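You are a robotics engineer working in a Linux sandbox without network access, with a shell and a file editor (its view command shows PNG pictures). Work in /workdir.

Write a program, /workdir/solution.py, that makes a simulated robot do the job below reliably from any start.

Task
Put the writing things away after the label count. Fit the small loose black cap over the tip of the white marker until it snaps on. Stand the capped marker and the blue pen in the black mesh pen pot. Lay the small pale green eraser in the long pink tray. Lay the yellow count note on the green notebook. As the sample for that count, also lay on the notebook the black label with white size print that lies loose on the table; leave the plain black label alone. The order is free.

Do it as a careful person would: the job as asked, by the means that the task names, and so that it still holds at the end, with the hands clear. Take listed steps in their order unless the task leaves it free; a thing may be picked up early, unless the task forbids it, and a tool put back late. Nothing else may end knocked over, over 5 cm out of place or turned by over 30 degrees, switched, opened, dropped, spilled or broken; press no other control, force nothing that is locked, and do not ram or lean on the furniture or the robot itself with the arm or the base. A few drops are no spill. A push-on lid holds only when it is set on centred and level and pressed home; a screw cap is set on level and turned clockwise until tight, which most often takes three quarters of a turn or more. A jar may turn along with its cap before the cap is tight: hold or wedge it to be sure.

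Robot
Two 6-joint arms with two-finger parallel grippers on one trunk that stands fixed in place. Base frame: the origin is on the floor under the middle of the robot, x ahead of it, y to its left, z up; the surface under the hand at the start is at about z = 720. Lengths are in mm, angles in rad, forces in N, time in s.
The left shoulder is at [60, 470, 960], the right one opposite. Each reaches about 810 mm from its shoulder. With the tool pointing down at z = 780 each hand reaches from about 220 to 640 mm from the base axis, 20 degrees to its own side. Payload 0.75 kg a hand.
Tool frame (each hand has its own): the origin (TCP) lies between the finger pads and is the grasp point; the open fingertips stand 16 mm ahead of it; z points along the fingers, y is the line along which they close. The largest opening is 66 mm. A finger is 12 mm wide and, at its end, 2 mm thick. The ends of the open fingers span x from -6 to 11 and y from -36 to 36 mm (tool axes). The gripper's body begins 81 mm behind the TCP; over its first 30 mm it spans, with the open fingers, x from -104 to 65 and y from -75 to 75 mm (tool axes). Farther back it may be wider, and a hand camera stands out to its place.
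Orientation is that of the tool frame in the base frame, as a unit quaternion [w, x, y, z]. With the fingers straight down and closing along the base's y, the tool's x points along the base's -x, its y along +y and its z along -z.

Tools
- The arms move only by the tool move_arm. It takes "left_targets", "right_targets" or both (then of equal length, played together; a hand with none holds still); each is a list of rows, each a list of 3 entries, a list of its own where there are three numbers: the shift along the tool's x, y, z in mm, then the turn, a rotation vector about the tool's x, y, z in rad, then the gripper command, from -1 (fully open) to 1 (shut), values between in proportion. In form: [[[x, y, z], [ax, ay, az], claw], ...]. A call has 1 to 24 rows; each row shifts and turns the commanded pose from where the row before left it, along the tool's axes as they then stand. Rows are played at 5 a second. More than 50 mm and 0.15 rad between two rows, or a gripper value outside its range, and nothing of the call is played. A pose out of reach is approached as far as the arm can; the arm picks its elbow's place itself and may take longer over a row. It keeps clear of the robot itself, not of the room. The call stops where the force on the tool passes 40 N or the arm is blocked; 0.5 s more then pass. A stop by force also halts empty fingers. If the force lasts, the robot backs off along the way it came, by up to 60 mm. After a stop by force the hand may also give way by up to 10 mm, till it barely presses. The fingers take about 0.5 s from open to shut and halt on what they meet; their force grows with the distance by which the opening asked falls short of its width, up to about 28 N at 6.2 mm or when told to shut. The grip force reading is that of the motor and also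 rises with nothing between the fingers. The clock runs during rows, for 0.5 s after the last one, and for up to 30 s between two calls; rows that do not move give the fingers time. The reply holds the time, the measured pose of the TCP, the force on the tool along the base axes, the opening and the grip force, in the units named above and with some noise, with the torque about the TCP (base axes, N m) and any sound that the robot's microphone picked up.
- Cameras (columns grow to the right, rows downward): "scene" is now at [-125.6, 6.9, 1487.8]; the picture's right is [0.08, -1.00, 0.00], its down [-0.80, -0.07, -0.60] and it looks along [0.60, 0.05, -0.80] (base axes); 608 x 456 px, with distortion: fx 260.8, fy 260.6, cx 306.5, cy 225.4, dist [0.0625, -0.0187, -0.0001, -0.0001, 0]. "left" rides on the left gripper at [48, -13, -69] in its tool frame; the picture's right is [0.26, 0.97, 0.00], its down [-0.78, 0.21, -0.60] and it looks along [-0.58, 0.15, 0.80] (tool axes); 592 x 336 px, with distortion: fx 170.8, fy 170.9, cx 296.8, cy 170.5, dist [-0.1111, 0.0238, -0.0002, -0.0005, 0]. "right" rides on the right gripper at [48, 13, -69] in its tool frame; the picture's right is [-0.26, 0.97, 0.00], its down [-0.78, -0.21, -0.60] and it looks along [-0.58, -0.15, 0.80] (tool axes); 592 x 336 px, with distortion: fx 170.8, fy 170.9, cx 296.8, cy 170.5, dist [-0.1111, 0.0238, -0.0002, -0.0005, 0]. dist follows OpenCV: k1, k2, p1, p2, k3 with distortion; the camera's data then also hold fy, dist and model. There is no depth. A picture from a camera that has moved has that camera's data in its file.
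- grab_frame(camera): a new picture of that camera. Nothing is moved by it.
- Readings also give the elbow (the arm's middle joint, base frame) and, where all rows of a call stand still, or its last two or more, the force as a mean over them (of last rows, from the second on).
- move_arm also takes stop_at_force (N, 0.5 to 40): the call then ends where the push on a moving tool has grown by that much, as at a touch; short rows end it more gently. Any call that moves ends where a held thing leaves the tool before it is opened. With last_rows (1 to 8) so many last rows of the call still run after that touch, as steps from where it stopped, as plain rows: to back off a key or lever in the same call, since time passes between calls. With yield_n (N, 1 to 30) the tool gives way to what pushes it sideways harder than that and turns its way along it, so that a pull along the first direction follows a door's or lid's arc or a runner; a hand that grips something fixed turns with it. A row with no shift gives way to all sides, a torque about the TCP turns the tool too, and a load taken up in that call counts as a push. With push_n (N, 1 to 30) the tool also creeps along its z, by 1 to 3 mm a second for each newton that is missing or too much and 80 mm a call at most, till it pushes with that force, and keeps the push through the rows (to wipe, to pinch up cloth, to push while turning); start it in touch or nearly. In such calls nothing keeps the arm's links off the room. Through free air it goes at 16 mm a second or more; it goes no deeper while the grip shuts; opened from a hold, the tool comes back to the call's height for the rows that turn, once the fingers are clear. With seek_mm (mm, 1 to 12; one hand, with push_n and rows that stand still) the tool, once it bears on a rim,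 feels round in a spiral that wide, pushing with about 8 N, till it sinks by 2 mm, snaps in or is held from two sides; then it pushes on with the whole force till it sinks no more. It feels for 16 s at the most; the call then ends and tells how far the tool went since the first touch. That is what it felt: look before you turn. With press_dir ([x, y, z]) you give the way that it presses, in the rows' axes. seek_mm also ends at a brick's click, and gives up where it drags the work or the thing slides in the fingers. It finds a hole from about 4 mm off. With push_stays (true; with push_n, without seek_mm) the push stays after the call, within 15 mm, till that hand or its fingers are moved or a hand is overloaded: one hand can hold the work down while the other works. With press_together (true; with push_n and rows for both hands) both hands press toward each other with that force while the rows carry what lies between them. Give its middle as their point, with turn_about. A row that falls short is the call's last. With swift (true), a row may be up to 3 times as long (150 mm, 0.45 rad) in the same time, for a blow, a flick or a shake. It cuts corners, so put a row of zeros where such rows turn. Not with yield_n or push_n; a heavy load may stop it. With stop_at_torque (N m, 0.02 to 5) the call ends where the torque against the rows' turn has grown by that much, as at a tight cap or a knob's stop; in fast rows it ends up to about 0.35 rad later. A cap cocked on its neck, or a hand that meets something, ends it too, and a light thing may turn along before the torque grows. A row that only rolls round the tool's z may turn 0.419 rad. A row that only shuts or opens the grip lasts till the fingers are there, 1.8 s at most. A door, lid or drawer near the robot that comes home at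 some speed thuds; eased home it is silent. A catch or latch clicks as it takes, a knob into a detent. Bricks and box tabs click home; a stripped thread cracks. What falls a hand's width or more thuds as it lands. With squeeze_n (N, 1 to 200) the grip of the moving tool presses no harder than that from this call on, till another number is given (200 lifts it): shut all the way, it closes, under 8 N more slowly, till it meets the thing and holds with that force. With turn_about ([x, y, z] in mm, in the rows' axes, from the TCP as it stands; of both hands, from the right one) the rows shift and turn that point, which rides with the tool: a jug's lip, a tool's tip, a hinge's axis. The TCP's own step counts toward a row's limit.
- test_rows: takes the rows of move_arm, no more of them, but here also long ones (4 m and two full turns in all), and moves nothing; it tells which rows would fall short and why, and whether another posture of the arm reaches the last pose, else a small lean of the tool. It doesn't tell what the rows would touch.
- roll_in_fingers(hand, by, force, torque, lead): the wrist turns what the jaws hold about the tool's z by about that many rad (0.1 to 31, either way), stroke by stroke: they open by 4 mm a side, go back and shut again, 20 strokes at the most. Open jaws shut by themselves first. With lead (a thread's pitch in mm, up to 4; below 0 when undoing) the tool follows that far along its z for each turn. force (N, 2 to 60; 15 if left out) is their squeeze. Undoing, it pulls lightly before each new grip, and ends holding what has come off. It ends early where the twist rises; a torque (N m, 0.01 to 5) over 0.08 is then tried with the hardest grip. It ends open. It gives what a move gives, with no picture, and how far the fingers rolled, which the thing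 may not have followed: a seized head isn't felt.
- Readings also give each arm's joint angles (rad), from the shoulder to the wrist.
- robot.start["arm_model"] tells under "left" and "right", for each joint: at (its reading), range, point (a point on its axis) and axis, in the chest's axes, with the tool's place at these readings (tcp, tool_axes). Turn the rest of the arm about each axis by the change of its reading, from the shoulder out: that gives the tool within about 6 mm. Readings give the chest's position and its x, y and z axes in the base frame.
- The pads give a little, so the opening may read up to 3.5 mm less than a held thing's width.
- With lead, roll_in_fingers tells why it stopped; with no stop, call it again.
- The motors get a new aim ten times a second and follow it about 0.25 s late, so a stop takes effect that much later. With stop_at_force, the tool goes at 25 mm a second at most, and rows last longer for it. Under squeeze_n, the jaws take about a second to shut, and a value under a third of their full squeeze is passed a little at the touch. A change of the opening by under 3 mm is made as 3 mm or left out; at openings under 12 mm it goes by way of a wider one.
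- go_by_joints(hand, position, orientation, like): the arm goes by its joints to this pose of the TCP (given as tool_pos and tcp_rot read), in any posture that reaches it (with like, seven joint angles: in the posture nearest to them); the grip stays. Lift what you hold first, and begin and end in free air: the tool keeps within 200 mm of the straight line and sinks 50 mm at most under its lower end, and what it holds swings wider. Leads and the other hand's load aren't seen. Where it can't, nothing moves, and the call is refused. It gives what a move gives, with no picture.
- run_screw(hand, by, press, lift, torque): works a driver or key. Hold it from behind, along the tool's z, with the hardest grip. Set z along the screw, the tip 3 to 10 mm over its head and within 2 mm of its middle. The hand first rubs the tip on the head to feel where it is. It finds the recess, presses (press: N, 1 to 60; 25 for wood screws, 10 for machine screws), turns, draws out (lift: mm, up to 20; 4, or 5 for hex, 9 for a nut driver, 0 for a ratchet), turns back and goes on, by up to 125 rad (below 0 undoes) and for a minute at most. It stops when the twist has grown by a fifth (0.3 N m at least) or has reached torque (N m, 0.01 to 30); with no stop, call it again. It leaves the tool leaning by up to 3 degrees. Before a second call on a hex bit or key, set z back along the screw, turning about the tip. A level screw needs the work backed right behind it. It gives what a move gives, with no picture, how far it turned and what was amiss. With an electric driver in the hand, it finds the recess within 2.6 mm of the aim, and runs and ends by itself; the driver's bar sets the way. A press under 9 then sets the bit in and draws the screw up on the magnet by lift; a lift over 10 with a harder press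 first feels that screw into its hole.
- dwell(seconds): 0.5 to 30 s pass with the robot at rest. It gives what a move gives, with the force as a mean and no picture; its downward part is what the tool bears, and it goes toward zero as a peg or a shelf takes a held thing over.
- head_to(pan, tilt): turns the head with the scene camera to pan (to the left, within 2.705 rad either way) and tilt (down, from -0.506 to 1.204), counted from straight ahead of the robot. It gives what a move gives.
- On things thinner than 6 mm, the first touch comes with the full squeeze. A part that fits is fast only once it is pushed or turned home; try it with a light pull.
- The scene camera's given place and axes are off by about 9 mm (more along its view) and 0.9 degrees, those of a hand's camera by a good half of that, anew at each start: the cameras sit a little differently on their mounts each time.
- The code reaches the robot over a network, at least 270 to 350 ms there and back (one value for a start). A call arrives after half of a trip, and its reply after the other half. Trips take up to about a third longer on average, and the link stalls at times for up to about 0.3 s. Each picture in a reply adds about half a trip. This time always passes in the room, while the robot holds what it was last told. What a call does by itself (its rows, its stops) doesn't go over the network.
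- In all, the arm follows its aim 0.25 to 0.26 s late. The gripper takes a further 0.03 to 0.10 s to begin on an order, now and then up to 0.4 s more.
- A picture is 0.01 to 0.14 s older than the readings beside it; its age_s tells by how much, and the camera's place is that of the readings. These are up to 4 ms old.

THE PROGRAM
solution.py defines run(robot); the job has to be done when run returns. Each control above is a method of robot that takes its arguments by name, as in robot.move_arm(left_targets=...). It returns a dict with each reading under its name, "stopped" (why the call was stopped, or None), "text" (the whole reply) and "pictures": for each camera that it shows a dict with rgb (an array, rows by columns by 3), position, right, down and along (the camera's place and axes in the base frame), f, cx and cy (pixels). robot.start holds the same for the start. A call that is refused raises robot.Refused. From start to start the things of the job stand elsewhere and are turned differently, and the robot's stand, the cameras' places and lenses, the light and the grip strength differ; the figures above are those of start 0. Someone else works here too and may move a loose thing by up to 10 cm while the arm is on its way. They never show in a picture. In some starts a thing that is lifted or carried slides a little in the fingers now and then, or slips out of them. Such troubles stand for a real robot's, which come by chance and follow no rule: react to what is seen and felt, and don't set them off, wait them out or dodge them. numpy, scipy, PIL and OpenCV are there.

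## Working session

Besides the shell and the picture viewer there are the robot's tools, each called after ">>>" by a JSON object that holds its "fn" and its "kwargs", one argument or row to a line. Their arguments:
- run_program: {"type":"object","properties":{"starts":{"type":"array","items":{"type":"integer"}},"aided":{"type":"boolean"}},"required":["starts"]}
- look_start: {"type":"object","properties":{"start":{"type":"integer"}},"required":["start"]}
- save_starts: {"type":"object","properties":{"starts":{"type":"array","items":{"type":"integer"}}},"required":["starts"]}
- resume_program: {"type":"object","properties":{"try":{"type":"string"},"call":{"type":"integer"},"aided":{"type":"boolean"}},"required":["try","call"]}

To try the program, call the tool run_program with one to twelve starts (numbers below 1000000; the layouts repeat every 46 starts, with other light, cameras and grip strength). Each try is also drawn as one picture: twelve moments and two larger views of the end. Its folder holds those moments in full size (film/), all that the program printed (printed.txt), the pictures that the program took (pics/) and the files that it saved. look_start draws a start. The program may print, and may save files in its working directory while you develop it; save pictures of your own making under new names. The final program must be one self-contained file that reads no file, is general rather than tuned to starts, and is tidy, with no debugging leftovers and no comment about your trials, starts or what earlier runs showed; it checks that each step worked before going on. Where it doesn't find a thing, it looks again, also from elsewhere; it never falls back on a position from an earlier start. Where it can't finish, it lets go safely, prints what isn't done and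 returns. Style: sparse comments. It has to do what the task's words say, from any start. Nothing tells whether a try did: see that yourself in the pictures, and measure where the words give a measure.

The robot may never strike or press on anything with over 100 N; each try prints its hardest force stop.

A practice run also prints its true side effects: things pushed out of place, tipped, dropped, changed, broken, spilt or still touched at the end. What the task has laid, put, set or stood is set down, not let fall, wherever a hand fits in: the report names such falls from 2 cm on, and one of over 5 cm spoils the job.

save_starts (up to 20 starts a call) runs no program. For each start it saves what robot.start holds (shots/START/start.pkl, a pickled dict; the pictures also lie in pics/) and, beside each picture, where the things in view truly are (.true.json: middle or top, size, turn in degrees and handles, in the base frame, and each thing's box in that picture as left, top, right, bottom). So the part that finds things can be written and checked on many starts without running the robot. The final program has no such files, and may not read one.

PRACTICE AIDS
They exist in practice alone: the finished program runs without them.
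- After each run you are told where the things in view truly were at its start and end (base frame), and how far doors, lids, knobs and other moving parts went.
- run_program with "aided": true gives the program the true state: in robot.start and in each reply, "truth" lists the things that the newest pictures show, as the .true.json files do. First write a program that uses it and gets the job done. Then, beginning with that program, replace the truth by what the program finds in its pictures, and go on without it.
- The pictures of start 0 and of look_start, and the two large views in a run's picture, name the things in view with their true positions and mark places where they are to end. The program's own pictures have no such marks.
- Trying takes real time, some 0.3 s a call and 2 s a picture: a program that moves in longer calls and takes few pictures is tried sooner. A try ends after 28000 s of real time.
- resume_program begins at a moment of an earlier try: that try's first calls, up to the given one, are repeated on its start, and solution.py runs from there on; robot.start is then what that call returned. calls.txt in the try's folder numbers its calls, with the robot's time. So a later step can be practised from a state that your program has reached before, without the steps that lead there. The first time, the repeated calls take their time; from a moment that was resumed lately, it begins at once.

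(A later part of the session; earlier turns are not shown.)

```bash
cd /workdir; ls; wc -l src/*; cat src/p6_jobs.py
```

```text
dev
pics
runs
shots
solution.py
src
start0
  195 src/p1_geo.py
  305 src/p2_arm.py
  165 src/p3_calib.py
  213 src/p4_things.py
  246 src/p5_desk.py
  677 src/p6_jobs.py
 1801 total
# ---------------------------------------------------------------- the jobs

SHEETS = {"note": 41.0, "label": 25.0}  # the opening that bows each just enough to hold it
PICK_WIDTH = {"note": 52, "label": 33, "eraser": 32, "pen": 26, "marker": 30, "capped marker": 30, "cap": 34}
ROUND = np.radians(np.arange(0, 360, 30))
SEAT = 54.5  # the middle of the fitted cap, along the marker


class Tidy(Desk):
    """The steps of the job."""

    def __init__(self, robot):
        super().__init__(robot)
        self.done, self.capped, self.printed = set(), False, False
        self.rested, self.bowed, self.sweeps = {}, {}, 0

    # -------- taking stock

    def take_stock(self, views=None):
        """Find everything afresh, and note what is where it belongs."""
        views = views or self.sweep()
        before, self.things, self.done = self.things, {}, set()
        for kind in FIXTURES:
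            self.note(kind, self.find(kind, views, upright=kind == "pot") or before.get(kind))
        loose = {}
        for kind in ["pen", "note", "eraser", "label"] + (["capped marker"] if self.capped else ["marker", "cap"]):
            if all(not arm.load or arm.load.kind != kind for arm in self.arms):
                loose[kind], placed = self.loose(kind, views), self.put_away(kind, views)
                if placed and (not loose[kind] or placed.merit > loose[kind].merit - 0.1):
                    del loose[kind]
                    self.things[kind] = placed
                    self.done.add(kind)
        for kind in sorted(filter(loose.get, loose), key=lambda kind: -loose[kind].merit):
            taken = any(norm(thing.p - loose[kind].p) < 25 for thing in self.things.values())
            self.note(kind, self.loose(kind, views) if taken else loose[kind])

    def note(self, kind, thing):
        if thing:
            self.things[kind] = thing

    def sweep(self):
        self.sweeps += 1
        for arm in self.arms:
            self.park(arm)
        views = [self.look()]
        for arm in self.arms:
            for place in SURVEY:
                with contextlib.suppress(Blocked):
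                    self.visit(arm, np.add(place, (0, 0, 45 if arm.load else 30, (0, 20, -20)[self.sweeps % 3], 0, 0)))
                    views.append(self.look(arm))
            self.park(arm)
        return views

    def loose(self, kind, views):
        found = [self.find(kind, views)]
        if kind == "cap":
            found.append(self.find(kind, views, upright=True))
        if not any(found) and "notebook" in self.things:
            found.append(self.on_notebook(kind, views))
        return max(filter(None, found), key=lambda thing: thing.merit + 0.1 * thing.axis[2], default=None)

    def put_away(self, kind, views):
        """The thing, if the views show it where it belongs."""
        if kind in ("pen", "capped marker") and "pot" in self.things:
            return self.in_pot(kind, views)
        if kind == "eraser" and "tray" in self.things:
            tray = self.things["tray"]
            thing = self.find(kind, views, around(tray.p, 215), TABLE + 4, ignore=["tray"])
            return thing if thing and np.all(abs((thing.p - tray.p) @ tray.R)[:2] < tray.high[:2] - 7) else None
        if kind in SHEETS and "notebook" in self.things:
            return self.on_notebook(kind, views, Thing(kind, Z).high[0])

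    def on_notebook(self, kind, views, margin=0.0):
        book = self.things["notebook"]
        thing = self.find(kind, views, around(book.p, 125), book.bottom + 13, ignore=["notebook"])
        return thing if thing and np.all(abs((thing.p - book.p) @ book.R)[:2] < book.high[:2] - margin) else None

    def in_pot(self, kind, views):
        """The stick, if its colour shows along a line from the pot's floor to its rim."""
        pot, model = self.things["pot"], Thing(kind, Z)
        colour, part = model.parts[0]
        places = np.linspace(part[:, 0].min() + 8, part[:, 0].max() - 3, 16) - model.low[0]
        rng, best = np.random.default_rng(0), np.zeros((1, 4))
        for spread in (25, 10, 5, 2.5, 1):
            ends = (best[rng.integers(len(best), size=3000)] + rng.normal(0, spread, (3000, 4))).reshape(-1, 2, 2)
            ends /= np.maximum(np.linalg.norm(ends, axis=-1, keepdims=True) / 34, 1)
            feet = at_height(pot.p, TABLE + 4) + np.c_[ends[:, 0], np.zeros(3000)]
            axes = np.c_[ends[:, 1] - ends[:, 0], np.full(3000, 94)]
            axes /= np.linalg.norm(axes, axis=1)[:, None]
            score = top_view(views, feet[:, None] + places[:, None] * axes[:, None], [colour]).mean(1)
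            best = ends.reshape(-1, 4)[np.argsort(-score)[:10]]
        k = score.argmax()
        thing = model.at(feet[k] - model.low[0] * axes[k], frame(axes[k], X))
        thing.match = thing.score = float(score[k])
        return thing if score[k] > 0.3 else None

    def need(self, *kinds):
        for kind in kinds:
            if kind not in self.things:
                raise Trouble(f"the {kind} wasn't found")
        return self.things[kinds[0]]

    def confirm(self, kind, arm):
        thing = self.put_away(kind, [self.look(arm)])
        if not thing:
            raise Trouble(f"the {kind} isn't seen where it was put")
        self.things[kind] = thing
        self.done.add(kind)

    # -------- picking up and setting down

    def holding(self, arm):
        """A sheet can't be felt, so it counts as held till it has been set down."""
        return arm.load.kind in SHEETS or 4.5 < arm.width < 27

    def pick(self, arm, kind, grips):
        width = PICK_WIDTH[kind]
        self.choose(arm, grips(self.need(kind)), width, [kind], alone=True)
        self.make_way(arm)
        for _ in range(3):
            if self.grasp(arm, kind, *self.approach(arm, kind, grips, width)):
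                return
            log("missed", kind)
            self.doubt += 1
        raise Trouble(f"the {kind} wasn't gripped")

    def grasp(self, arm, kind, p, R):
        """Close on a thing and lift it. Tells whether it came along."""
        self.lower(arm, p, R)
        if kind in SHEETS:
            self.touch_down(arm, p, R)
            self.bowed[kind] = R[:, 1]
            if arm.fingers(SHEETS[kind], steps=2):
                arm.fingers(SHEETS[kind])
        else:
            arm.fingers(0)
        thing = self.things.pop(kind)
        self.rested[kind] = thing.R
        arm.hold(thing)
        if kind not in SHEETS:  # the fingers have centred it and turned it square
            load = arm.load
            turn = turn_onto(load.axis, load.axis * ([1, 0, 1] if abs(load.axis[1]) < 0.7 else [0, 1, 0]))
            arm.load = load.at(turn @ load.p * [1, 0, 1], turn @ load.R)
        arm.lift_off()
        why = arm.line(p + (55 if kind in SHEETS else 30) * Z, R, step=10)
        if self.between_fingers(arm) if kind in SHEETS else self.holding(arm):
            self.check(arm, why)
            return True
        self.check(arm, arm.line(p + 5 * Z, R, step=10))
        self.things[kind], arm.load = thing, None
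        arm.fingers(PICK_WIDTH[kind], steps=3)
        arm.resync()
        arm.line(p + 30 * Z, R)
        return False

    def between_fingers(self, arm):
        p, R = arm.pose()
        view = arm.look()
        view.clear[:] = 1
        zone = p + corners((-8, -4, 0, 4), (-3, 0, 3), (0, -3, -6))[None] @ R.T
        share = top_view([view], zone, [arm.load.colour]).mean()
        log("share", share)
        return share > 0.2

    def touch_down(self, arm, p, R):
        """Rest both fingertips on the table; one that hovers by half a millimetre would miss a sheet's edge."""
        arm.settle(2.0, roll=0.005)
        arm.press(-7 * Z)
        for _ in range(5):
            roll = arm.pose()[1][2, 1]
            log("roll", np.degrees(roll), arm.pose()[0] - p)
            if abs(roll) * arm.width < 0.2:
                break
            R = R @ rot(0.8 * roll * X)
            arm.line(p, R, push=-7 * Z)

    def make_way(self, arm):
        self.park(self.other(arm))

    def release_width(self, arm):
        return 2 * arm.load.high[0] + 8 if arm.load.kind in SHEETS else min(arm.width + 11, OPEN)

    def set_down(self, arm, targets, onto=None, rise=35.0):
        """Carry the load to the best of some targets, look at what it goes onto, and let it go there."""
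        def options():
            for cost, target in targets():
                p, R = arm.pose_for(target)
                yield cost + 6 * np.arccos(-R[2, 2]), p, R

        kind, width = arm.load.kind, self.release_width(arm)
        for _ in range(4):
            p, R = self.choose(arm, options(), width, [onto], [rise * Z])
            self.travel(arm, p + rise * Z, R)
            if onto is None:
                break
            old, load = self.things[onto], arm.load
            views = [self.look(arm)]
            if not self.holding(arm):
                raise Trouble(f"the {kind} slipped out")
            moved = self.refind(onto, views)
            if onto == "pot":
                self.sight_load(arm, views)
            if moved < (25 if onto == "notebook" else 8):
                p, R = arm.pose_for(load.at(p + R @ load.p + self.things[onto].p - old.p, R @ load.R))
                break
        else:
            raise Trouble(f"the {onto} keeps moving")
        if onto == "pot":
            self.check(arm, arm.line(p + 104 * Z, R, step=12))
            arm.settle(1.5)
        self.check(arm, arm.line(p + 9 * Z, R, step=14))
        arm.settle(1.5, tries=2)
        self.check(arm, arm.line(p, R, step=4, push=0 * Z))
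        self.things[kind], arm.load = arm.held(), None
        arm.fingers(width, steps=3)
        arm.lift_off()
        arm.line(p + 55 * Z, R, step=14)

    def sight_load(self, arm, views):
        """See how the load really sits in the fingers; it may have slid or swung."""
        load, views = arm.load, [view.within(*view.hands[arm]) for view in views]
        grip = load.along((-4 * Z - load.p) @ load.axis)
        freedom = [np.r_[shift, 0, 0, 0] for shift in np.diag((3.0, 0.4, 3.0))]
        freedom += [np.r_[np.cross(turn, load.p - grip), turn] for turn in np.diag((0.025, 0.12, 0.025))]

        def best(turns, slides):
            guesses = [load.at(grip + rot(turn * Y) @ (load.along(slide) - grip), rot(turn * Y) @ load.R)
                       for turn in turns for slide in slides]
            return max((guess.fit(views, np.array(freedom), (9, 6, 4, 2.5)) for guess in guesses),
                       key=lambda fit: fit.match - 0.15 * norm(fit.axis - load.axis) - 0.002 * norm(fit.p - load.p))

        fit = best((0, -0.15, 0.15), (0,))
        if fit.match < 0.6:
            fit = best(np.linspace(-1.2, 1.2, 13), (0, -10, 10))
        if fit.match < 0.3:
            raise Trouble(f"the {load.kind} isn't seen in the fingers")
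        arm.load = fit
        return fit.match

    def spots(self, step=20):
        return grid(max(self.near + 60, 240), self.back - 40, -330, 330, step).reshape(-1, 3)

    def gap(self, points, ignore=()):
        """Room on the table around these points."""
        return np.min([thing.distance(points + 2 * Z) for thing in self.obstacles(ignore)], 0)

    def lay_down(self, arm, for_arm=None):
        """Set the load on a free part of the table, within easy reach of an arm."""
        kind, for_arm = arm.load.kind, for_arm or arm
        model = arm.load.at(np.zeros(3), self.rested[kind])
        spots = self.spots()

        def targets():
            for turn in ROUND:
                thing = model.at(spots[0], rot(turn * Z) @ model.R)
                ends = np.linspace(-1, 1, 7)[:, None, None] * thing.high[0] * level(thing.axis)
                gaps = self.gap(spots + ends).min(0)
                far = np.linalg.norm(spots - at_height(for_arm.shoulder, TABLE), axis=1)
                costs = 8 * ramp(gaps, 50, 15) + 0.15 * np.maximum(far - 530, 0) + 5 * ramp(spots[:, 0], 300, 240)
                costs += 0.005 * np.linalg.norm(spots - arm.pose()[0], axis=1) + 1 - np.cos(turn)
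                for k in np.flatnonzero(gaps > 12):
                    yield costs[k], thing.at(spots[k] + (0.5 - model.bottom) * Z)
        self.set_down(arm, targets)
        thing = self.things[kind]
        model = resting(kind, upright=thing.upright)
        self.things[kind] = model.at(at_height(thing.p, model.p[2]), rot(bearing(thing.axis) * Z) @ model.R)

    def cross_grips(self, thing, places=(0,), pitches=range(-40, 41, 10), rolls=(0, 8, -8, 15, -15),
                    skews=range(-30, 31, 15)):
        """Grips across a lying thing. A skew grip turns it as the fingers shut, which needs room."""
        others = [other for other in self.things.values() if other.kind not in (thing.kind, *SHEETS)]
        for place, skew in itertools.product(places, np.radians(skews)):
            p = at_height(thing.along(place), thing.bottom + max(1.7, thing.high[2] - 4.2))
            shaft = p + np.linspace(thing.low[0] - place, thing.high[0] - place, 9)[:, None] * (rot(skew * Z) @ thing.axis)
            if not skew or all(other.distance(shaft).min() > 12 for other in others):
                for cost, p, R in leaning_grips(p, rot(skew * Z) @ thing.R[:, 1], pitches, rolls):
                    yield cost + 0.08 * abs(place) + 20 * abs(skew), p, R

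    def any_grips(self, thing):
        if thing.kind == "cap":
            yield from self.cap_grips(thing)
        elif thing.kind == "eraser":
            yield from self.cross_grips(thing)
            for cost, p, R in self.cross_grips(thing.at(thing.p, rot(np.pi / 2 * Z) @ thing.R)):
                yield cost + 6, p, R
        else:
            yield from self.cross_grips(thing, np.linspace(-0.45, 0.45, 5) * thing.high[0])

    def fetch(self, arm, kind, grips):
        """Pick a thing up; if that is too awkward, one hand first moves it to a better place."""
        for _ in range(2):
            with contextlib.suppress(Blocked):
                return self.pick(arm, kind, grips)
            thing = self.need(kind)
            for mover in sorted(self.arms, key=lambda arm: norm(thing.p - arm.shoulder)):
                with contextlib.suppress(Blocked):
                    if not mover.load:
                        self.pick(mover, kind, self.any_grips)
                        break
            else:
                break
            self.lay_down(mover, arm)
        self.pick(arm, kind, grips)

    # -------- eraser

    def eraser(self):
        def targets():
            tray = self.things["tray"]
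            rested = self.rested["eraser"]
            for place, turn, tilt in itertools.product(np.arange(-180, 181, 20), ROUND, (0, 0.15, -0.15)):
                R = rot((bearing(tray.axis) - bearing(rested[:, 0]) + turn) * Z) @ rested
< truncated lines 329-369 >
...return max(0, norm(level(p - self.left.shoulder)) - 550) + 3 * np.clip(25 - gap, 0, 35)

        def touches(sheet):
            for yaw, lean in itertools.product(ROUND, (0, 10, 20, 30, -10, -20, -30)):
                p, closing = at_height(sheet.p, TABLE + 2.5), rot(yaw * Z) @ sheet.axis
                for cost, p, R in leaning_grips(p, closing, [lean], both_ways=False):
                    yield cost + abs(np.sin(yaw)), p, R

        goals = self.spots()
        goals = goals[np.linalg.norm(goals - sheet.p, axis=1) < 260]
        ways = np.linspace(at_height(sheet.p, TABLE), goals, 20)[3:]
        goals = goals[self.gap(ways, [kind]).min(0) > min(size + 8, self.gap(sheet.p, [kind]) - 2)]
        now = awkward(sheet.p)
        ranked = sorted((awkward(p) + 0.08 * norm(p - sheet.p), k) for k, p in enumerate(goals))
        arms = sorted(self.arms, key=lambda arm: norm(sheet.p - arm.shoulder))
        for (cost, k), arm in itertools.product(ranked[:12] + ranked[12::5], arms):
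            shift = level(goals[k] - sheet.p)
            if cost > now - 8:
                break
            try:
                self.choose(arm, touches(sheet), width, [kind], (42 * Z, shift), alone=True)
            except Blocked:
                continue
            self.make_way(arm)
            p, R = self.approach(arm, kind, touches, width, via=[shift])
            if norm(self.things[kind].p - sheet.p) < 10:
                self.lower(arm, p, R)
                arm.press(-7 * Z)
                self.check(arm, arm.line(p + shift - Z, R, step=9, push=-7 * Z))
                self.things[kind] = self.things[kind].at(self.things[kind].p + level(arm.pose()[0] - p))
                arm.lift_off()
                arm.line(p + shift + 42 * Z, R)
                self.refind(kind, [self.look(arm)])
            return
        raise Blocked(f"there is no way to slide the {kind}")

    def sheet(self, kind):
        def targets():
            book, load = self.things["notebook"], self.left.load
            for x, y in itertools.product(np.arange(-36, 37, 18), np.arange(-60, 61, 20)):
                p = at_height(book.p + book.R @ [x, y, 0], book.bottom + 13 + 1.3)
                apart = self.gap(p, [kind, "notebook"]) - load.high[0]
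                for turn in ROUND * (apart > 10):
                    yield (0.02 * np.hypot(x, y) + 8 * ramp(apart, 30, 10) + 1 - np.cos(turn) + 99 * (apart <= 10),
                           load.at(p, rot(turn * Z) @ self.rested[kind]))

        self.need(kind, "notebook")
        for _ in range(5):
            with contextlib.suppress(Blocked):
                self.pick(self.left, kind, self.bow_grips)
                break
            self.slide(kind)
        else:
            raise Trouble(f"the {kind} didn't slide")
        self.set_down(self.left, targets, "notebook")
        self.confirm(kind, self.left)

    # -------- marker and pen

    def offering_grips(self, stick):
        """Grips that leave the stick's front end free and in sight of the hand's camera."""
        for back in (46, 52):
            for cost, p, R in self.cross_grips(stick, [stick.high[0] - back], (0, 10, -10, 20, -20), (0, 8, -8), [0]):
                if R[:, 0] @ stick.axis > 0 and R[:, 2] @ stick.axis > -0.25:
                    yield cost + 0.2 * (back - 46) - 4 * R[:, 2] @ stick.axis, p, R

    def cap_grips(self, cap):
        if abs(cap.axis[2]) < 0.9:
            yield from self.cross_grips(cap, pitches=(0, 10, -10, 20, -20))
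            return
        for yaw, pitch, roll in itertools.product(ROUND, (0, 8, -8, 16, -16, 24, -24), (0, 6, -6)):
            for cost, p, R in leaning_grips(cap.p, heading(yaw), [pitch], [roll], both_ways=False):
                yield cost + 5 * np.cos(yaw) ** 2, cap.p + 1.5 * Z, R

    def right_poses(self, place):
        """Poses of the right hand with its load on the axis of the left hand's stick."""
        stick, across = self.left.held(), self.left.pose()[1][:, 2]
        for roll in np.r_[ROUND, ROUND + 0.26]:
            p, R = self.right.pose_for(self.right.load.at(stick.along(place), stick.R @ rot(roll * X)))
            if R[2, 2] < -0.45:
                yield 5 * (1 - abs(R[:, 1] @ across)) + 2 * R[2, 2], p, R

    def meet(self, place, width):
        """Hold the stick out, and bring the right hand's load onto its axis short of a place."""
        left, right = self.arms
        if abs(right.load.axis[2]) > 0.7:
            axes = [rot(turn * Z) @ unit([0, -1, up]) for turn in (0, 0.4, -0.4) for up in (1.0, 1.4)]
        else:
            axes = [rot(turn * Z) @ unit([way, 0, 0.1]) for turn in (0, 0.3, -0.3) for way in (1, -1)]
        x = (self.near + self.back) / 2 - 20
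        for (dx, y, z), axis in itertools.product(((0, 20, 855), (0, 70, 885), (40, 20, 900), (-30, -20, 930)), axes):
            end = np.array([max(x, 320) + dx, y, z])
            options = []
            for roll in np.r_[ROUND, ROUND + 0.26]:
                p, R = left.pose_for(left.load.at(end - left.load.high[0] * axis, frame(axis, Z) @ rot(roll * X)))
                if R[2, 2] < -0.4:
                    options.append((4 * norm(R[:, 2] - unit([0, -1, -1])), p, R))
            with contextlib.suppress(Blocked):
                self.make_way(left)
                self.travel(left, *self.choose(left, options, OPEN * 0.6, via=[-20 * axis]))
                left.settle(2.0, tries=1)
                self.sight_load(left, [self.look(left)])
                axis = left.held().axis
                p, R = self.choose(right, self.right_poses(place), width, via=[80 * axis], bare=True)
                self.travel(right, p + 80 * axis, R)
                return
        raise Blocked("the hands find no place to meet")

    def line_up(self, place, step=12.0, **options):
        """Put the right hand's load on the stick's axis at a place, keeping its roll."""
        stick, load = self.left.held(), self.right.held(self.right.goal)
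        p, R = self.right.pose_for(load.at(stick.along(place), turn_onto(load.axis, stick.axis) @ load.R))
        self.check(self.right, self.right.line(p, R, step=step, **options))
        self.left.take(self.right.reply)

    def apart(self):
        """Where the right hand's load is: along the stick, and off its axis."""
        stick, load = self.left.held(), self.right.held()
        offset = stick.R.T @ (load.along(load.low[0]) - stick.p)
        return offset[0] - load.low[0], norm(offset[1:])

    def look_between(self):
        """Both hands' pictures of the front end of the left hand's stick."""
        stick = self.left.held()
        return [self.look(arm, stick.along(stick.high[0])) for arm in self.arms]

    def press_together(self, force, neutral):
        rows = {}
        for arm, aim, sign in zip(self.arms, neutral, (1, -1)):
            aims = list(np.linspace(arm.aim, aim + arm.leaning(sign * force, aim), 4)[[1, 2, 3, 3]])
            rows[arm.side + "_targets"], arm.aim = arm.rows(aims, [arm.opening] * 4), aims[-1]
        reply = self.robot.move_arm(**rows)
        for arm in self.arms:
            arm.take(reply)
            if reply["stopped"]:
                arm.aim = arm.q.copy()
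            arm.resync()
        self.check(self.right, reply["stopped"])

    def aim_cap(self):
        """Bring the cap's mouth before the marker's tip, by sight."""
        for k, place in enumerate(SEAT + np.array([48, 35, 34, 34, 34])):
            self.line_up(place, step=8)
            self.right.settle(0.7, slack=self.left.held().axis)
            views = self.look_between()
            for arm in self.arms:
                if not self.holding(arm):
                    raise Trouble(f"the {arm.load.kind} slipped out")
                self.sight_load(arm, views)
            log("apart", self.apart())
            if k and self.apart()[1] < 1.2:
                break

    def push_cap_home(self):
        """Tells whether the cap snapped on. If not, it is drawn back."""
        left, right = self.arms
        right.snapped, axis = False, left.held().axis
        for place in SEAT + np.arange(29, 0, -3):
            self.line_up(place, step=3, push=0 * Z if place < SEAT + 15 else None)
            if place > SEAT + 15:
                right.settle(0.8, tries=2, slack=axis)
            log("in", place - SEAT, self.apart()[0] - SEAT, self.apart()[1], right.snapped)
            if right.snapped or self.apart()[0] > place + 10 or self.apart()[1] > 4.5:
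                break
        else:
            neutral = [arm.aim.copy() for arm in self.arms]
            for force in range(4, 26, 3):
                depth = self.apart()[0] - SEAT
                if right.snapped or depth < -7 or depth > 8 and force > 8:
                    break
                self.press_together(force * axis, neutral)
                log("push", force, self.apart()[0] - SEAT, self.apart()[1], right.snapped)
            self.press_together(2 * axis, neutral)
        if not right.snapped:
            before = self.apart()[0]
            self.line_up(before + 16, step=3, push=0 * Z)
            if self.apart()[0] - before > 5 and not right.snapped:
                self.line_up(SEAT + 60)
                return False
        return True

    def cap_marker(self):
        left, right = self.arms
        self.need("marker", "cap")
        self.fetch(left, "marker", self.offering_grips)
        self.fetch(right, "cap", self.any_grips)
        for attempt in range(4):
            if attempt == 0 or abs(right.load.axis[2]) < 0.7:
                self.meet(SEAT, right.width)
            self.aim_cap()
            if self.push_cap_home():
                break
            if abs(right.load.axis[2]) < 0.7:  # it was lying, so either end may be the open one
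                right.load = right.load.at(right.load.p, right.load.R @ rot(np.pi * Z))
        else:
            raise Trouble("the cap doesn't snap on")
        self.capped, self.rested["capped marker"] = True, self.rested["marker"]
        left.load = Thing("capped marker", left.load.p, left.load.R)
        if abs(right.load.axis[2]) > 0.9:
            right.hold(left.held())
            self.withdraw(left)
        else:
            self.withdraw(right)

    def withdraw(self, arm):
        """Let go of what the other hand holds too."""
        arm.load = None
        arm.fingers(40)
        arm.resync()
        p, R = arm.pose()
        self.check(arm, arm.line(p - 60 * R[:, 2], R, step=12))

    def hand_over(self):
        """The right hand takes the stick by its front end, in line with the fingers."""
        left, right = self.arms
        right.load, right.opening = left.load.at((left.load.high[0] - 20) * Z, frame(-Z, X)), 34
        try:
            self.meet(0, 34)
            for place in (44, 30):
                self.line_up(place)
                right.settle(1.0, slack=left.held().axis)
                self.sight_load(left, self.look_between())
            self.line_up(0, step=8)
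            right.settle(0.8, slack=left.held().axis)
            right.fingers(0)
            left.take(right.reply)
            if not self.holding(right) or not self.holding(left):
                raise Trouble(f"the {left.load.kind} wasn't handed over")
        except (Trouble, self.robot.Refused):
            self.withdraw(right)
            raise
        right.hold(left.held())
        self.withdraw(left)

    def stick(self, kind):
        left, right = self.arms

        def targets():
            pot, load = self.things["pot"], right.load
            others = [self.things[name] for name in self.done & {"pen", "capped marker"}]
            for way, roll in itertools.product(map(heading, ROUND), ROUND):
                axis = unit(Z + 0.13 * way)
                thing = load.at(at_height(pot.p, TABLE + 3) + 12 * way - load.low[0] * axis, frame(axis, way) @ rot(roll * X))
                shaft = np.linspace(thing.along(load.low[0]), thing.along(load.high[0]), 8)
                yield sum(30 * ramp(other.distance(shaft).min(), 30, 5) + 5 * way @ unit(level(other.axis))
                          for other in others), thing

        self.need("pot")
        if kind == "marker" and not self.capped:
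            self.cap_marker()
        kind = "capped marker" if kind == "marker" else kind
        if not right.load:
            if not left.load:
                self.fetch(left, kind, self.offering_grips)
            self.hand_over()
        self.sight_load(right, [self.look(arm) for arm in self.arms])
        self.make_way(right)
        self.set_down(right, targets, "pot", rise=150)
        self.confirm(kind, right)

    # -------- the whole job

    def recover(self):
        """Free both hands and bring them clear."""
        for arm in self.arms[::-1]:
            with contextlib.suppress(Trouble, self.robot.Refused):
                arm.resync()
                if arm.load and not self.holding(arm):
                    arm.load = None
                if not arm.load:
                    arm.fingers(max(arm.width, 30))
                if arm.pose()[0][2] < TABLE + 30:
                    arm.lift_off()
                    arm.line(arm.pose()[0] + 35 * Z)
        for arm in self.arms[::-1]:
            with contextlib.suppress(Trouble, self.robot.Refused):
                if arm.load:
                    self.lay_down(arm)

    def left_to_do(self):
        return [job for job in ("eraser", "label", "marker", "pen", "note")
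                if {"marker": "capped marker"}.get(job, job) not in self.done]

    def work(self):
        failures = collections.Counter()
        self.take_stock(self.survey())
        while self.left_to_do():
            job = min(self.left_to_do(), key=lambda job: failures[job] // 2)
            if self.right.load:
                job = self.right.load.kind.split()[-1]
            if failures[job] >= 10:
                break
            log("job", job)
            self.doubt = min(failures[job], 4)
            try:
                self.eraser() if job == "eraser" else self.sheet(job) if job in SHEETS else self.stick(job)
                if not self.left_to_do():
                    self.take_stock()
                    failures.update(self.left_to_do())
            except (Trouble, self.robot.Refused) as trouble:
                print(f"{job}: {trouble}")
                failures[job] += 2 if isinstance(trouble, Blocked) else 1
                busy = any(arm.load for arm in self.arms)
                self.recover()
                if busy or failures[job] > 2 or not isinstance(trouble, Blocked):
                    self.take_stock()


def log(*words):
    pass


def run(robot):
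    tidy = Tidy(robot)
    try:
        tidy.work()
    except (Trouble, robot.Refused) as trouble:
        print("Stopped:", trouble)
    tidy.recover()
    for arm in tidy.arms:
        with contextlib.suppress(Trouble, robot.Refused):
            tidy.park(arm)
    print("Not done: " + ", ".join(tidy.left_to_do()) if tidy.left_to_do() else "Everything is put away.")
```

```bash
cd /workdir; cat src/p1_geo.py src/p2_arm.py
```

```text
"""Tidy the writing things after the label count.

Both arms are first calibrated against the table from their own pictures. All
poses are then true base-frame poses of the point between the fingertips.
"""
import collections
import contextlib
import copy
import functools
import itertools

import cv2
import numpy as np
from scipy.ndimage import map_coordinates
from scipy.optimize import least_squares
from scipy.spatial import cKDTree
from scipy.spatial.transform import Rotation

TABLE = 720.0
OPEN = 66.0
TIP = np.array([3.4, 0.0, 16.0])  # between the fingertips, in the tool frame
BODY = 97.0  # from the fingertips back to the gripper's body
X, Y, Z = np.eye(3)


class Trouble(Exception):
    """A step did not work out."""


class Blocked(Trouble):
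    """A step is out of reach, or there is no room for it yet."""


# ---------------------------------------------------------------- geometry

def norm(v):
    return float(np.linalg.norm(v))


def unit(v):
    return np.asarray(v, float) / max(norm(v), 1e-9)


def rot(v):
    return cv2.Rodrigues(np.asarray(v, float))[0]


def rotvec(R):
    return Rotation.from_matrix(R).as_rotvec()


def heading(angle):
    return np.array([np.cos(angle), np.sin(angle), 0.0])


def bearing(v):
    return float(np.arctan2(v[1], v[0]))


def level(v):
    return np.array([v[0], v[1], 0.0])


def at_height(p, z):
    return np.array([p[0], p[1], z], float)


def downward(yaw=0.0, lean=0.0, toward=0.0):
    """Fingers down, turned by yaw, then leaning to point toward a bearing."""
    return rot(lean * np.cross(heading(toward), Z)) @ rot(yaw * Z) @ np.diag([-1.0, 1.0, -1.0])


def frame(x, z):
    """Axes with the first along x and the last as near to z as can be."""
    y = unit(np.cross(z, x))
    return np.c_[unit(x), y, np.cross(unit(x), y)]


def corners(xs, ys, zs):
    return np.array(list(itertools.product(xs, ys, zs)), float)


def ramp(x, low, high):
    return np.clip((x - low) / (high - low), 0, 1)


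def turn_onto(a, b):
    axis = np.cross(a, b)
    return rot(unit(axis) * np.arctan2(norm(axis), np.dot(a, b)))


class View:
    """A picture with its camera's lens and pose."""

    def __init__(self, pic):
        self.rgb = pic["rgb"]
        self.p = np.array(pic["position"], float)
        u, _, vt = np.linalg.svd(np.array([pic["right"], pic["down"], pic["along"]], float).T)
        self.R = u @ vt
        self.f = np.array([pic["f"], pic.get("fy", pic["f"])], float)
        self.c = np.array([pic["cx"], pic["cy"]], float)
        self.dist = np.array(pic.get("dist", np.zeros(5)), float)
        self.clear = np.ones(self.rgb.shape[:2], np.uint8)

    def within(self, p, R):
        """The same picture, with its pose told in another frame."""
        view = copy.copy(self)
        view.p, view.R, view.colours, view.light = R.T @ (self.p - p), R.T @ self.R, self.colours, self.light
        return view

    def distort(self, n):
        k1, k2, p1, p2, k3 = self.dist
        x, y = n[..., 0], n[..., 1]
        r2 = x * x + y * y
        g = 1 + np.minimum(r2, 6) * (k1 + np.minimum(r2, 6) * (k2 + np.minimum(r2, 6) * k3))
        return np.stack([x * g + 2 * p1 * x * y + p2 * (r2 + 2 * x * x),
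                         y * g + p1 * (r2 + 2 * y * y) + 2 * p2 * x * y], -1)

    def project(self, points):
        q = (np.asarray(points, float) - self.p) @ self.R
        n = np.clip(q[..., :2] / np.maximum(q[..., 2:], 1e-3), -20, 20)
        return self.distort(n) * self.f + self.c

    def ray(self, uv):
        t = (np.asarray(uv, float) - self.c) / self.f
        n = t.copy()
        for _ in range(20):
            n += 0.8 * (t - self.distort(n))
        return np.concatenate([n, np.ones_like(n[..., :1])], -1) @ self.R.T

    def sample(self, points, image=None, how=cv2.INTER_LINEAR):
        uv = self.project(points).astype(np.float32)
        return cv2.remap(self.rgb if image is None else image, uv[..., 0], uv[..., 1], how)

    def sees(self, points):
        return self.sample(points, self.clear, cv2.INTER_NEAREST) > 0

    def hide(self, pieces):
        """Mask what these convex bodies cover."""
        covered = np.zeros_like(self.clear)
        for piece in pieces:
            piece = piece[(piece - self.p) @ self.R[:, 2] > 5]
            if len(piece) > 2:
                outline = cv2.convexHull(np.clip(self.project(piece), -9999, 9999).astype(np.int32))
                cv2.fillConvexPoly(covered, outline, 1)
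        self.clear[grow(covered, 2)] = 0

    def light(self):
        """The picture, smoothed, in units of the wood's brightness."""
        rgb = cv2.GaussianBlur(self.rgb.astype(np.float32), (0, 0), 0.7)
        wood = rgb[woody(rgb)][:, 0]
        return rgb / np.float32(np.clip(np.percentile(wood, 65), 110, 210) if len(wood) > 500 else 155)

    def colours(self):
        """How well each pixel fits each colour."""
        r, g, b = np.moveaxis(self.light + np.float32(0.02), -1, 0)
        u, v = np.log(g / r), np.log(b / g)
        dark = ramp(np.maximum(r, b) - 0.5 * np.clip(u, -0.5, 0), 0.66, 0.46)
        grey = ramp(u + v, -0.85, -0.5) * ramp(u, -0.5, -0.36) * ramp(g, 0.85, 0.62)
        return {"white": ramp(u, -0.26, -0.14) * ramp(u, 0.12, 0.04) * ramp(v, -0.36, -0.2) * ramp(g, 0.45, 0.65),
                "yellow": ramp(u, -0.38, -0.26) * ramp(u, 0.2, 0.08) * ramp(v, -0.5, -0.8),
                "green": ramp(u, 0.08, 0.22) * ramp(v, -0.18, -0.3),
                "teal": ramp(u, 0.2, 0.35) * ramp(v, -0.3, -0.2) * ramp(v, 0.2, 0.1),
                "mint": ramp(u, -0.06, 0.07) * ramp(u, 0.38, 0.28) * ramp(v, -0.36, -0.24)
                * ramp(v, 0.15, 0.05) * ramp(g, 0.4, 0.6),
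                "blue": ramp(u, -0.25, -0.05) * ramp(v, 0.08, 0.25),
                "pink": ramp(u, -0.45, -0.62) * ramp(v, -0.15, 0.05),
                "black": np.maximum(dark, grey) * ramp(u, 0.3, 0.15),
                "wood": ramp(u, -0.2, -0.32) * ramp(v, -0.15, -0.3) * ramp(r, 0.2, 0.35)}


def woody(rgb):
    r, g, b = np.moveaxis(rgb.astype(np.float32), -1, 0)
    return (r > 1.17 * g + 3) & (g > 1.06 * b) & (r > 35)


def grid(x0, x1, y0, y1, step, z=TABLE):
    x, y = np.meshgrid(np.arange(x0, x1, step), np.arange(y0, y1, step), indexing="ij")
    return np.stack([x, y, np.full(x.shape, float(z))], -1)


def disc(radius):
    return cv2.getStructuringElement(cv2.MORPH_ELLIPSE, (2 * int(radius) + 1,) * 2)


def grow(mask, radius):
    return cv2.dilate(mask.astype(np.uint8), disc(radius)) > 0


def shrink(mask, radius):
    return cv2.erode(mask.astype(np.uint8), disc(radius)) > 0


# ---------------------------------------------------------------- arms

def finger_pieces(width, length=BODY):
    """Corners of convex pieces of both fingers, in the fingertip frame."""
    cuts = [b for b in (0, 15, 30, 45, 60, BODY) if b <= length]
    return [np.array([[x, side * (width / 2 + min(y, 42)), -b] for b in ends
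                      for x in (-5.1 - 0.33 * b, 5.1 + 0.21 * b)
                      for y in (0.09 * b, 1 + 0.42 * b + 1.1 * max(0, b - 30))])
            for side in (-1, 1) for ends in zip(cuts, cuts[1:])]


def hand_pieces(width):
    """Fingers, camera, rail, motor and wrist."""
    return finger_pieces(width) + [corners((20, 62), (-28, 28), (-78, -135)),
                                   corners((-33, 15), (-76, 76), (-BODY, -150)),
                                   corners((-119, -30), (-28, 28), (-BODY, -185)),
                                   corners((-55, 50), (-50, 50), (-135, -240))]


@functools.lru_cache(None)
def hand_points(width):
    """Points spread through the hand, in the fingertip frame."""
    cloud = []
    for piece in hand_pieces(width):
        t = np.linspace(0, 1, 3 if np.ptp(piece, axis=0).max() < 70 else 6)
        mix = np.c_[1 - t, t]
        cloud.append(np.einsum("ai,bj,ck,ijkd->abcd", mix, mix, mix, piece.reshape(2, 2, 2, 3)).reshape(-1, 3))
    return np.vstack(cloud)


class Arm:
    """Kinematics, error model and motion of one arm."""

    # joint offsets, shift and turn of the base and of the tool, sag of four joints
    SPREAD = np.r_[[0.03] * 6, [3.0] * 3, [0.01] * 3, [1.0] * 3, [0.008] * 3, 0.002, 0.003, 0.01, 0.01]
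    # how far a joint trails its aim, going up and going down
    FRICTION = [[0.003, -0.006, 0.002, 0.002, 0.002, 0.002], [-0.003, -0.04, -0.01, -0.002, -0.005, -0.002]]
    STIFFNESS = np.array([200.0, 160.0, 200.0, 80.0, 80.0, 80.0])  # N m / rad

    def __init__(self, robot, side):
        self.robot, self.side = robot, side
        self.sign = 1 if side == "left" else -1
        model = robot.start["arm_model"][side]
        point, at = np.array(model["point"]), np.array(model["at"])
        self.shoulder = point[1] + robot.start["chest position"]
        upper = point[3] - point[1]
        self.links = norm(upper), norm(point[5] - point[3]), norm(np.array(model["tcp"]) - point[5])
        self.bend = np.arctan2(upper[:2] @ heading(-self.sign * at[0])[:2], upper[2]) - at[1]
        self.limits = np.array(model["range"])[[0, 1, 3, 4, 5, 6]]
        self.errors = np.zeros(len(self.SPREAD))
        self.senses = np.array([-self.sign, 1, 1, -self.sign, 1, -self.sign])
        self.snapped, self.adrift = False, True
        self.take(robot.start)
        self.aim, self.goal = self.q.copy(), self.q.copy()
        self.drive, self.offset, self.lead = np.zeros(6), np.zeros(6), np.array(self.FRICTION)
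        self.opening, self.load = self.width, None
        view = View(robot.start["pictures"][side])
        p, R = self.forward(self.q)
        self.given_mount = R.T @ (view.p - p), R.T @ view.R
        self.mount = self.given_mount[0] - TIP, self.given_mount[1]

    def take(self, reply):
        q = np.array(reply[self.side + "_joint angles"])[[0, 1, 3, 4, 5, 6]] * self.senses
        p = self.forward(q)[0]
        J = np.array([self.forward(q + 1e-4 * step)[0] - p for step in np.eye(6)]).T / 1e-4
        self.q = q + np.linalg.pinv(J) @ (reply[self.side + "_tool_pos"] - p)
        self.width = reply[self.side + "_grip_width"]
        self.grip = reply[self.side + "_grasp_force"]
        self.force = np.array(reply[self.side + "_force"])
        self.snapped |= "heard: snap" in reply["text"]
        self.reply = reply

    def forward(self, q):
        base = rot(q[0] * Z)
        fore = base @ rot((q[1] + q[2]) * Y)
        R = fore @ rot(q[3] * Z) @ rot(q[4] * Y) @ rot(q[5] * Z)
        upper = base @ [np.sin(q[1] + self.bend), 0, np.cos(q[1] + self.bend)]
        return self.shoulder + self.links[0] * upper + self.links[1] * fore[:, 2] + self.links[2] * R[:, 2], R

    def inverse(self, p, R, near=None):
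        """Joints for a pose as the motors read it, and the reach left over."""
        a, b, c = self.links
        w = p - c * R[:, 2] - self.shoulder
        d = min(norm(w), a + b - 1e-3)
        elbow = np.arccos(np.clip((d * d - a * a - b * b) / (2 * a * b), -1, 1))
        upper = np.arctan2(norm(w[:2]), w[2]) - np.arctan2(b * np.sin(elbow), a + b * np.cos(elbow))
        M = (rot(bearing(w) * Z) @ rot((upper + elbow) * Y)).T @ R
        wrist = np.array([np.arctan2(M[1, 2], M[0, 2]), np.arccos(np.clip(M[2, 2], -1, 1)),
                          np.arctan2(M[2, 1], -M[2, 0])])
        if near is not None:
            both = np.array([wrist, wrist * [1, -1, 1] + [np.pi, 0, np.pi]])
            both = (both - near[3:] + np.pi) % (2 * np.pi) - np.pi
            wrist = near[3:] + both[np.argmin(np.abs(both).sum(1))]
        return np.r_[bearing(w), upper - self.bend, elbow + self.bend, wrist], a + b - norm(w)

    def pose(self, q=None, errors=None):
        """True pose of the fingertips at these joint readings."""
        q = self.q if q is None else q
        e = self.errors if errors is None else errors
        fore = q[1] + q[2]
        hand = 0.9 * (np.sin(fore) * np.cos(q[4]) + np.cos(fore) * np.sin(q[4]) * np.cos(q[3]))
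        load = np.array([7 * np.sin(q[1] + self.bend) + 4 * np.sin(fore) + hand, 4 * np.sin(fore) + hand,
                         -0.9 * np.sin(fore) * np.sin(q[4]) * np.sin(q[3]),
                         0.9 * (np.sin(fore) * np.cos(q[4]) * np.cos(q[3]) + np.cos(fore) * np.sin(q[4]))])
        p, R = self.forward(q + e[:6] + np.r_[0, e[18:] * (load - [8, 4, 0, 0]), 0])
        B = rot(e[9:12])
        return self.shoulder + e[6:9] + B @ (p + R @ (TIP + e[12:15]) - self.shoulder), B @ R @ rot(e[15:18])

    def solve(self, p, R, near=None, spare=4.0):
        """Joint readings that truly put the fingertips at this pose, or None."""
        rp, rR = p - R @ TIP, R
        for _ in range(4):
            q, left = self.inverse(rp, rR, near)
            if left < -40:
                return None
            near = q
            (tp, tR), (fp, fR) = self.pose(q), self.forward(q)
            rR = R @ tR.T @ fR
            rp = p + R @ tR.T @ (fp - tp)
        q, left = self.inverse(rp, rR, near)
        inside = np.all(q > self.limits[:, 0] + 0.06) and np.all(q < self.limits[:, 1] - 0.06)
        return q if inside and left > spare and q[4] > 0.2 else None

    def camera(self, q=None, errors=None):
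        p, R = self.pose(q, errors)
        return p + R @ self.mount[0], R @ self.mount[1]

    def hold(self, thing):
        """Take this to be where the held thing is now."""
        p, R = self.pose()
        self.load = thing.at(R.T @ (thing.p - p), R.T @ thing.R)

    def held(self, q=None):
        p, R = self.pose(q)
        return self.load.at(p + R @ self.load.p, R @ self.load.R)

    def pose_for(self, thing):
        """Pose of the hand that puts its load there."""
        R = thing.R @ self.load.R.T
        return thing.p - R @ self.load.p, R

    def pieces(self):
        p, R = self.pose()
        return [p + piece @ R.T for piece in hand_pieces(self.width)]

    def look(self):
        view = View(self.robot.grab_frame(camera=self.side)["pictures"][self.side])
        R = view.R @ self.given_mount[1].T
        view.q = self.q = self.inverse(view.p - R @ self.given_mount[0], R, self.q)[0]
        view.arm, view.width = self, self.width
        self.locate(view)
        return view

    def locate(self, view):
        """Give a picture of this hand its true pose, and mask the fingers in it."""
        view.p, view.R = self.camera(view.q)
        p, R = self.pose(view.q)
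        view.clear[:] = 1
        links = [corners((-30, -5), side * (view.width / 2 + np.array([6, y])), (-55, -85))
                 for side in (-1, 1) for y in (40, 75)]
        view.hide([p + piece @ R.T for piece in finger_pieces(view.width, 60) + links])

    def rows(self, aims, openings):
        rows, (p, R) = [], self.forward(self.aim)
        for q, opening in zip(aims, openings):
            p1, R1 = self.forward(q)
            claw = float(np.clip(1 - 2 * opening / OPEN, -1, 1))
            rows.append([(R.T @ (p1 - p)).tolist(), rotvec(R.T @ R1).tolist(), claw])
            p, R = p1, R1
        return rows

    def send(self, aims, openings=None, **options):
        """Command these joint aims. Returns why the call stopped, if it did."""
        openings = [self.opening] * len(aims) if openings is None else openings
        self.opening = openings[-1]
        steps = [(q, opening) for before, aim, opening in zip([self.aim] + list(aims), aims, openings)
                 for q in self.between(before, aim, 48.0, 0.145)]
        for k in range(0, len(steps), 24):
            aims, openings = zip(*steps[k:k + 24])
            reply = self.robot.move_arm(**{self.side + "_targets": self.rows(aims, openings)}, **options)
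            self.take(reply)
            self.aim = aims[-1].copy()
            why = reply["stopped"] or ("out of reach" if "out of reach" in reply["text"] else None)
            if why:
                self.aim, self.drive, self.adrift = self.q.copy(), np.zeros(6), True
                self.resync()
                return why
        return None

    def anchor(self):
        """Rows are relative: make sure, in free air, that they start from the aim that is assumed here."""
        p, R = self.forward(self.aim)
        turn = np.roll(Rotation.from_matrix(R).as_quat(), 1)
        with contextlib.suppress(self.robot.Refused):
            self.take(self.robot.go_by_joints(hand=self.side, position=p.tolist(), orientation=turn.tolist(),
                                              like=list(self.reply[self.side + "_joint angles"])))
            self.adrift = False

    def resync(self):
        """Plan on from where the arm really is."""
        self.goal, self.offset = self.q.copy(), np.clip(self.aim - self.q, *self.lead[::-1])

    def follow(self, path, rest=1, push=None, **options):
        """Go along a path of joint vectors, leading each joint by its friction."""
        aims, before, start = [], self.goal, self.q.copy()
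        for q in path:
            way = np.where(abs(q - before) > 0.0005, np.sign(q - before), self.drive)
            self.offset = np.where(way != self.drive, np.where(way > 0, *self.lead), self.offset)
            self.drive, before = way, q
            aims.append(q + self.offset + (0 if push is None else self.leaning(push, q)))
        self.goal = path[-1].copy()
        why = self.send(aims + aims[-1:] * rest, **options)
        if push is None and not why:
            lag = np.clip(self.aim - self.q, -0.08, 0.08)
            known = ((self.q - start) * self.drive > 0.003) | ((self.goal - self.q) * self.drive > 0.001)
            self.offset = np.where(known, lag, self.offset)
            if norm(level(self.pose()[0] - self.shoulder)) > 330:  # shoulder and elbow also sag
                ways = np.array([self.drive > 0, self.drive < 0])
                self.lead[:, 1:3] = np.where(known & ways, lag, self.lead)[:, 1:3]
        return why

    def between(self, q0, q1, step=30.0, turn=0.115):
        for n in itertools.count(1):
            path = np.linspace(q0, q1, n + 1)
            poses = [self.forward(q) for q in path]
            if all(norm(a[0] - b[0]) < step and np.trace(a[1].T @ b[1]) > 1 + 2 * np.cos(turn)
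                   for a, b in zip(poses, poses[1:])):
                return list(path[1:])

    def straight(self, p, R=None, step=25.0, start=None):
        """Joint path along a straight line, or None."""
        q = self.goal if start is None else start
        p0, R0 = self.pose(q)
        turn = rotvec(R0.T @ (R0 if R is None else R))
        n = int(max(norm(p - p0) / step, norm(turn) / 0.09)) + 1
        path = []
        for t in np.arange(1, n + 1) / n:
            q = self.solve(p0 + t * (p - p0), R0 @ rot(t * turn), q, spare=0.5)
            if q is None:
                return None
            path.append(q)
        return path

    def line(self, p, R=None, step=25.0, **options):
        path = self.straight(np.asarray(p, float), R, step)
        if path is None:
            raise Trouble(f"the {self.side} hand can't reach")
        return self.follow(path, **options)

    def jacobian(self, q):
        p, R = self.pose(q)
        moved = [self.pose(q + 1e-4 * step) for step in np.eye(6)]
        return np.array([np.r_[p1 - p, rotvec(R1 @ R.T)] for p1, R1 in moved]).T / 1e-4

    def settle(self, within=0.8, tries=4, slack=Z, roll=0.03):
        """Nudge the fingertips onto the goal, sparing the joints that stick most."""
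        goal = self.goal.copy()
        p1, R1 = self.pose(goal)
        care = np.eye(6) * ([1.0] * 3 + [45.0] * 3)
        care[:3, :3] -= 0.7 * np.outer(slack, slack)
        care[3:, 3:] += (1.2 / roll - 45) * np.outer(R1[:, 0], R1[:, 0])
        for k in range(tries + 1):
            p, R = self.pose()
            miss = care @ np.r_[p1 - p, rotvec(R1 @ R.T)]
            if norm(miss[:3]) < within and norm(miss[3:]) < 1.2 or k == tries:
                break
            J, options = care @ self.jacobian(self.q), []
            for used in itertools.product((0, 1), repeat=3):
                used = np.r_[used, 1, 1, 1]
                step = np.linalg.solve((J * used).T @ (J * used) + 200 * np.eye(6), (J * used).T @ miss)
                turning = used[:3] * np.where(step * self.drive < 0, 1, 0.1)[:3]
                options.append((norm(J @ step - miss) + turning @ [0.3, 3.0, 1.2], len(options), step))
            step = min(options)[2]
            step[abs(step) < 0.0012] = 0
            self.goal, self.offset = self.q.copy(), self.aim - self.q
            if self.follow([self.q + step]):
                return False
        self.goal, self.offset = goal, self.aim - goal
        return norm(miss[:3]) < 2 * within

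    def leaning(self, force, q):
        """Change of the joint aims that pushes with this force and moves nothing."""
        return self.jacobian(q)[:3].T @ force / 1000 / self.STIFFNESS

    def press(self, force, steps=3, **options):
        step = self.leaning(force, self.q)
        return self.send([self.aim + step * min(k / steps, 1) for k in range(1, steps + 2)], **options)

    def lift_off(self, height=8.0):
        """Rise by the shoulder alone, so that nothing drags while it sticks."""
        rise = np.array([0, -1, 0, 0, 0.5, 0]) * height / norm((self.pose()[0] - self.shoulder)[:2])
        self.goal = self.q.copy()
        self.offset = np.where(np.arange(6) == 1, self.aim - self.q, np.clip(self.aim - self.q, *self.lead[::-1]))
        for _ in range(4):
            z = self.pose()[0][2]
            why = self.follow([self.goal + rise * k / 3 for k in (1, 2, 3)])
            self.goal = self.q.copy()
            if why or self.pose()[0][2] > z + 0.4 * height:
                return why

    def fingers(self, opening, steps=1, rest=2, **options):
        openings = list(np.linspace(min(self.width, OPEN), opening, steps + 1)[1:]) + [opening] * rest
        return self.send([self.aim] * len(openings), openings, **options)
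```

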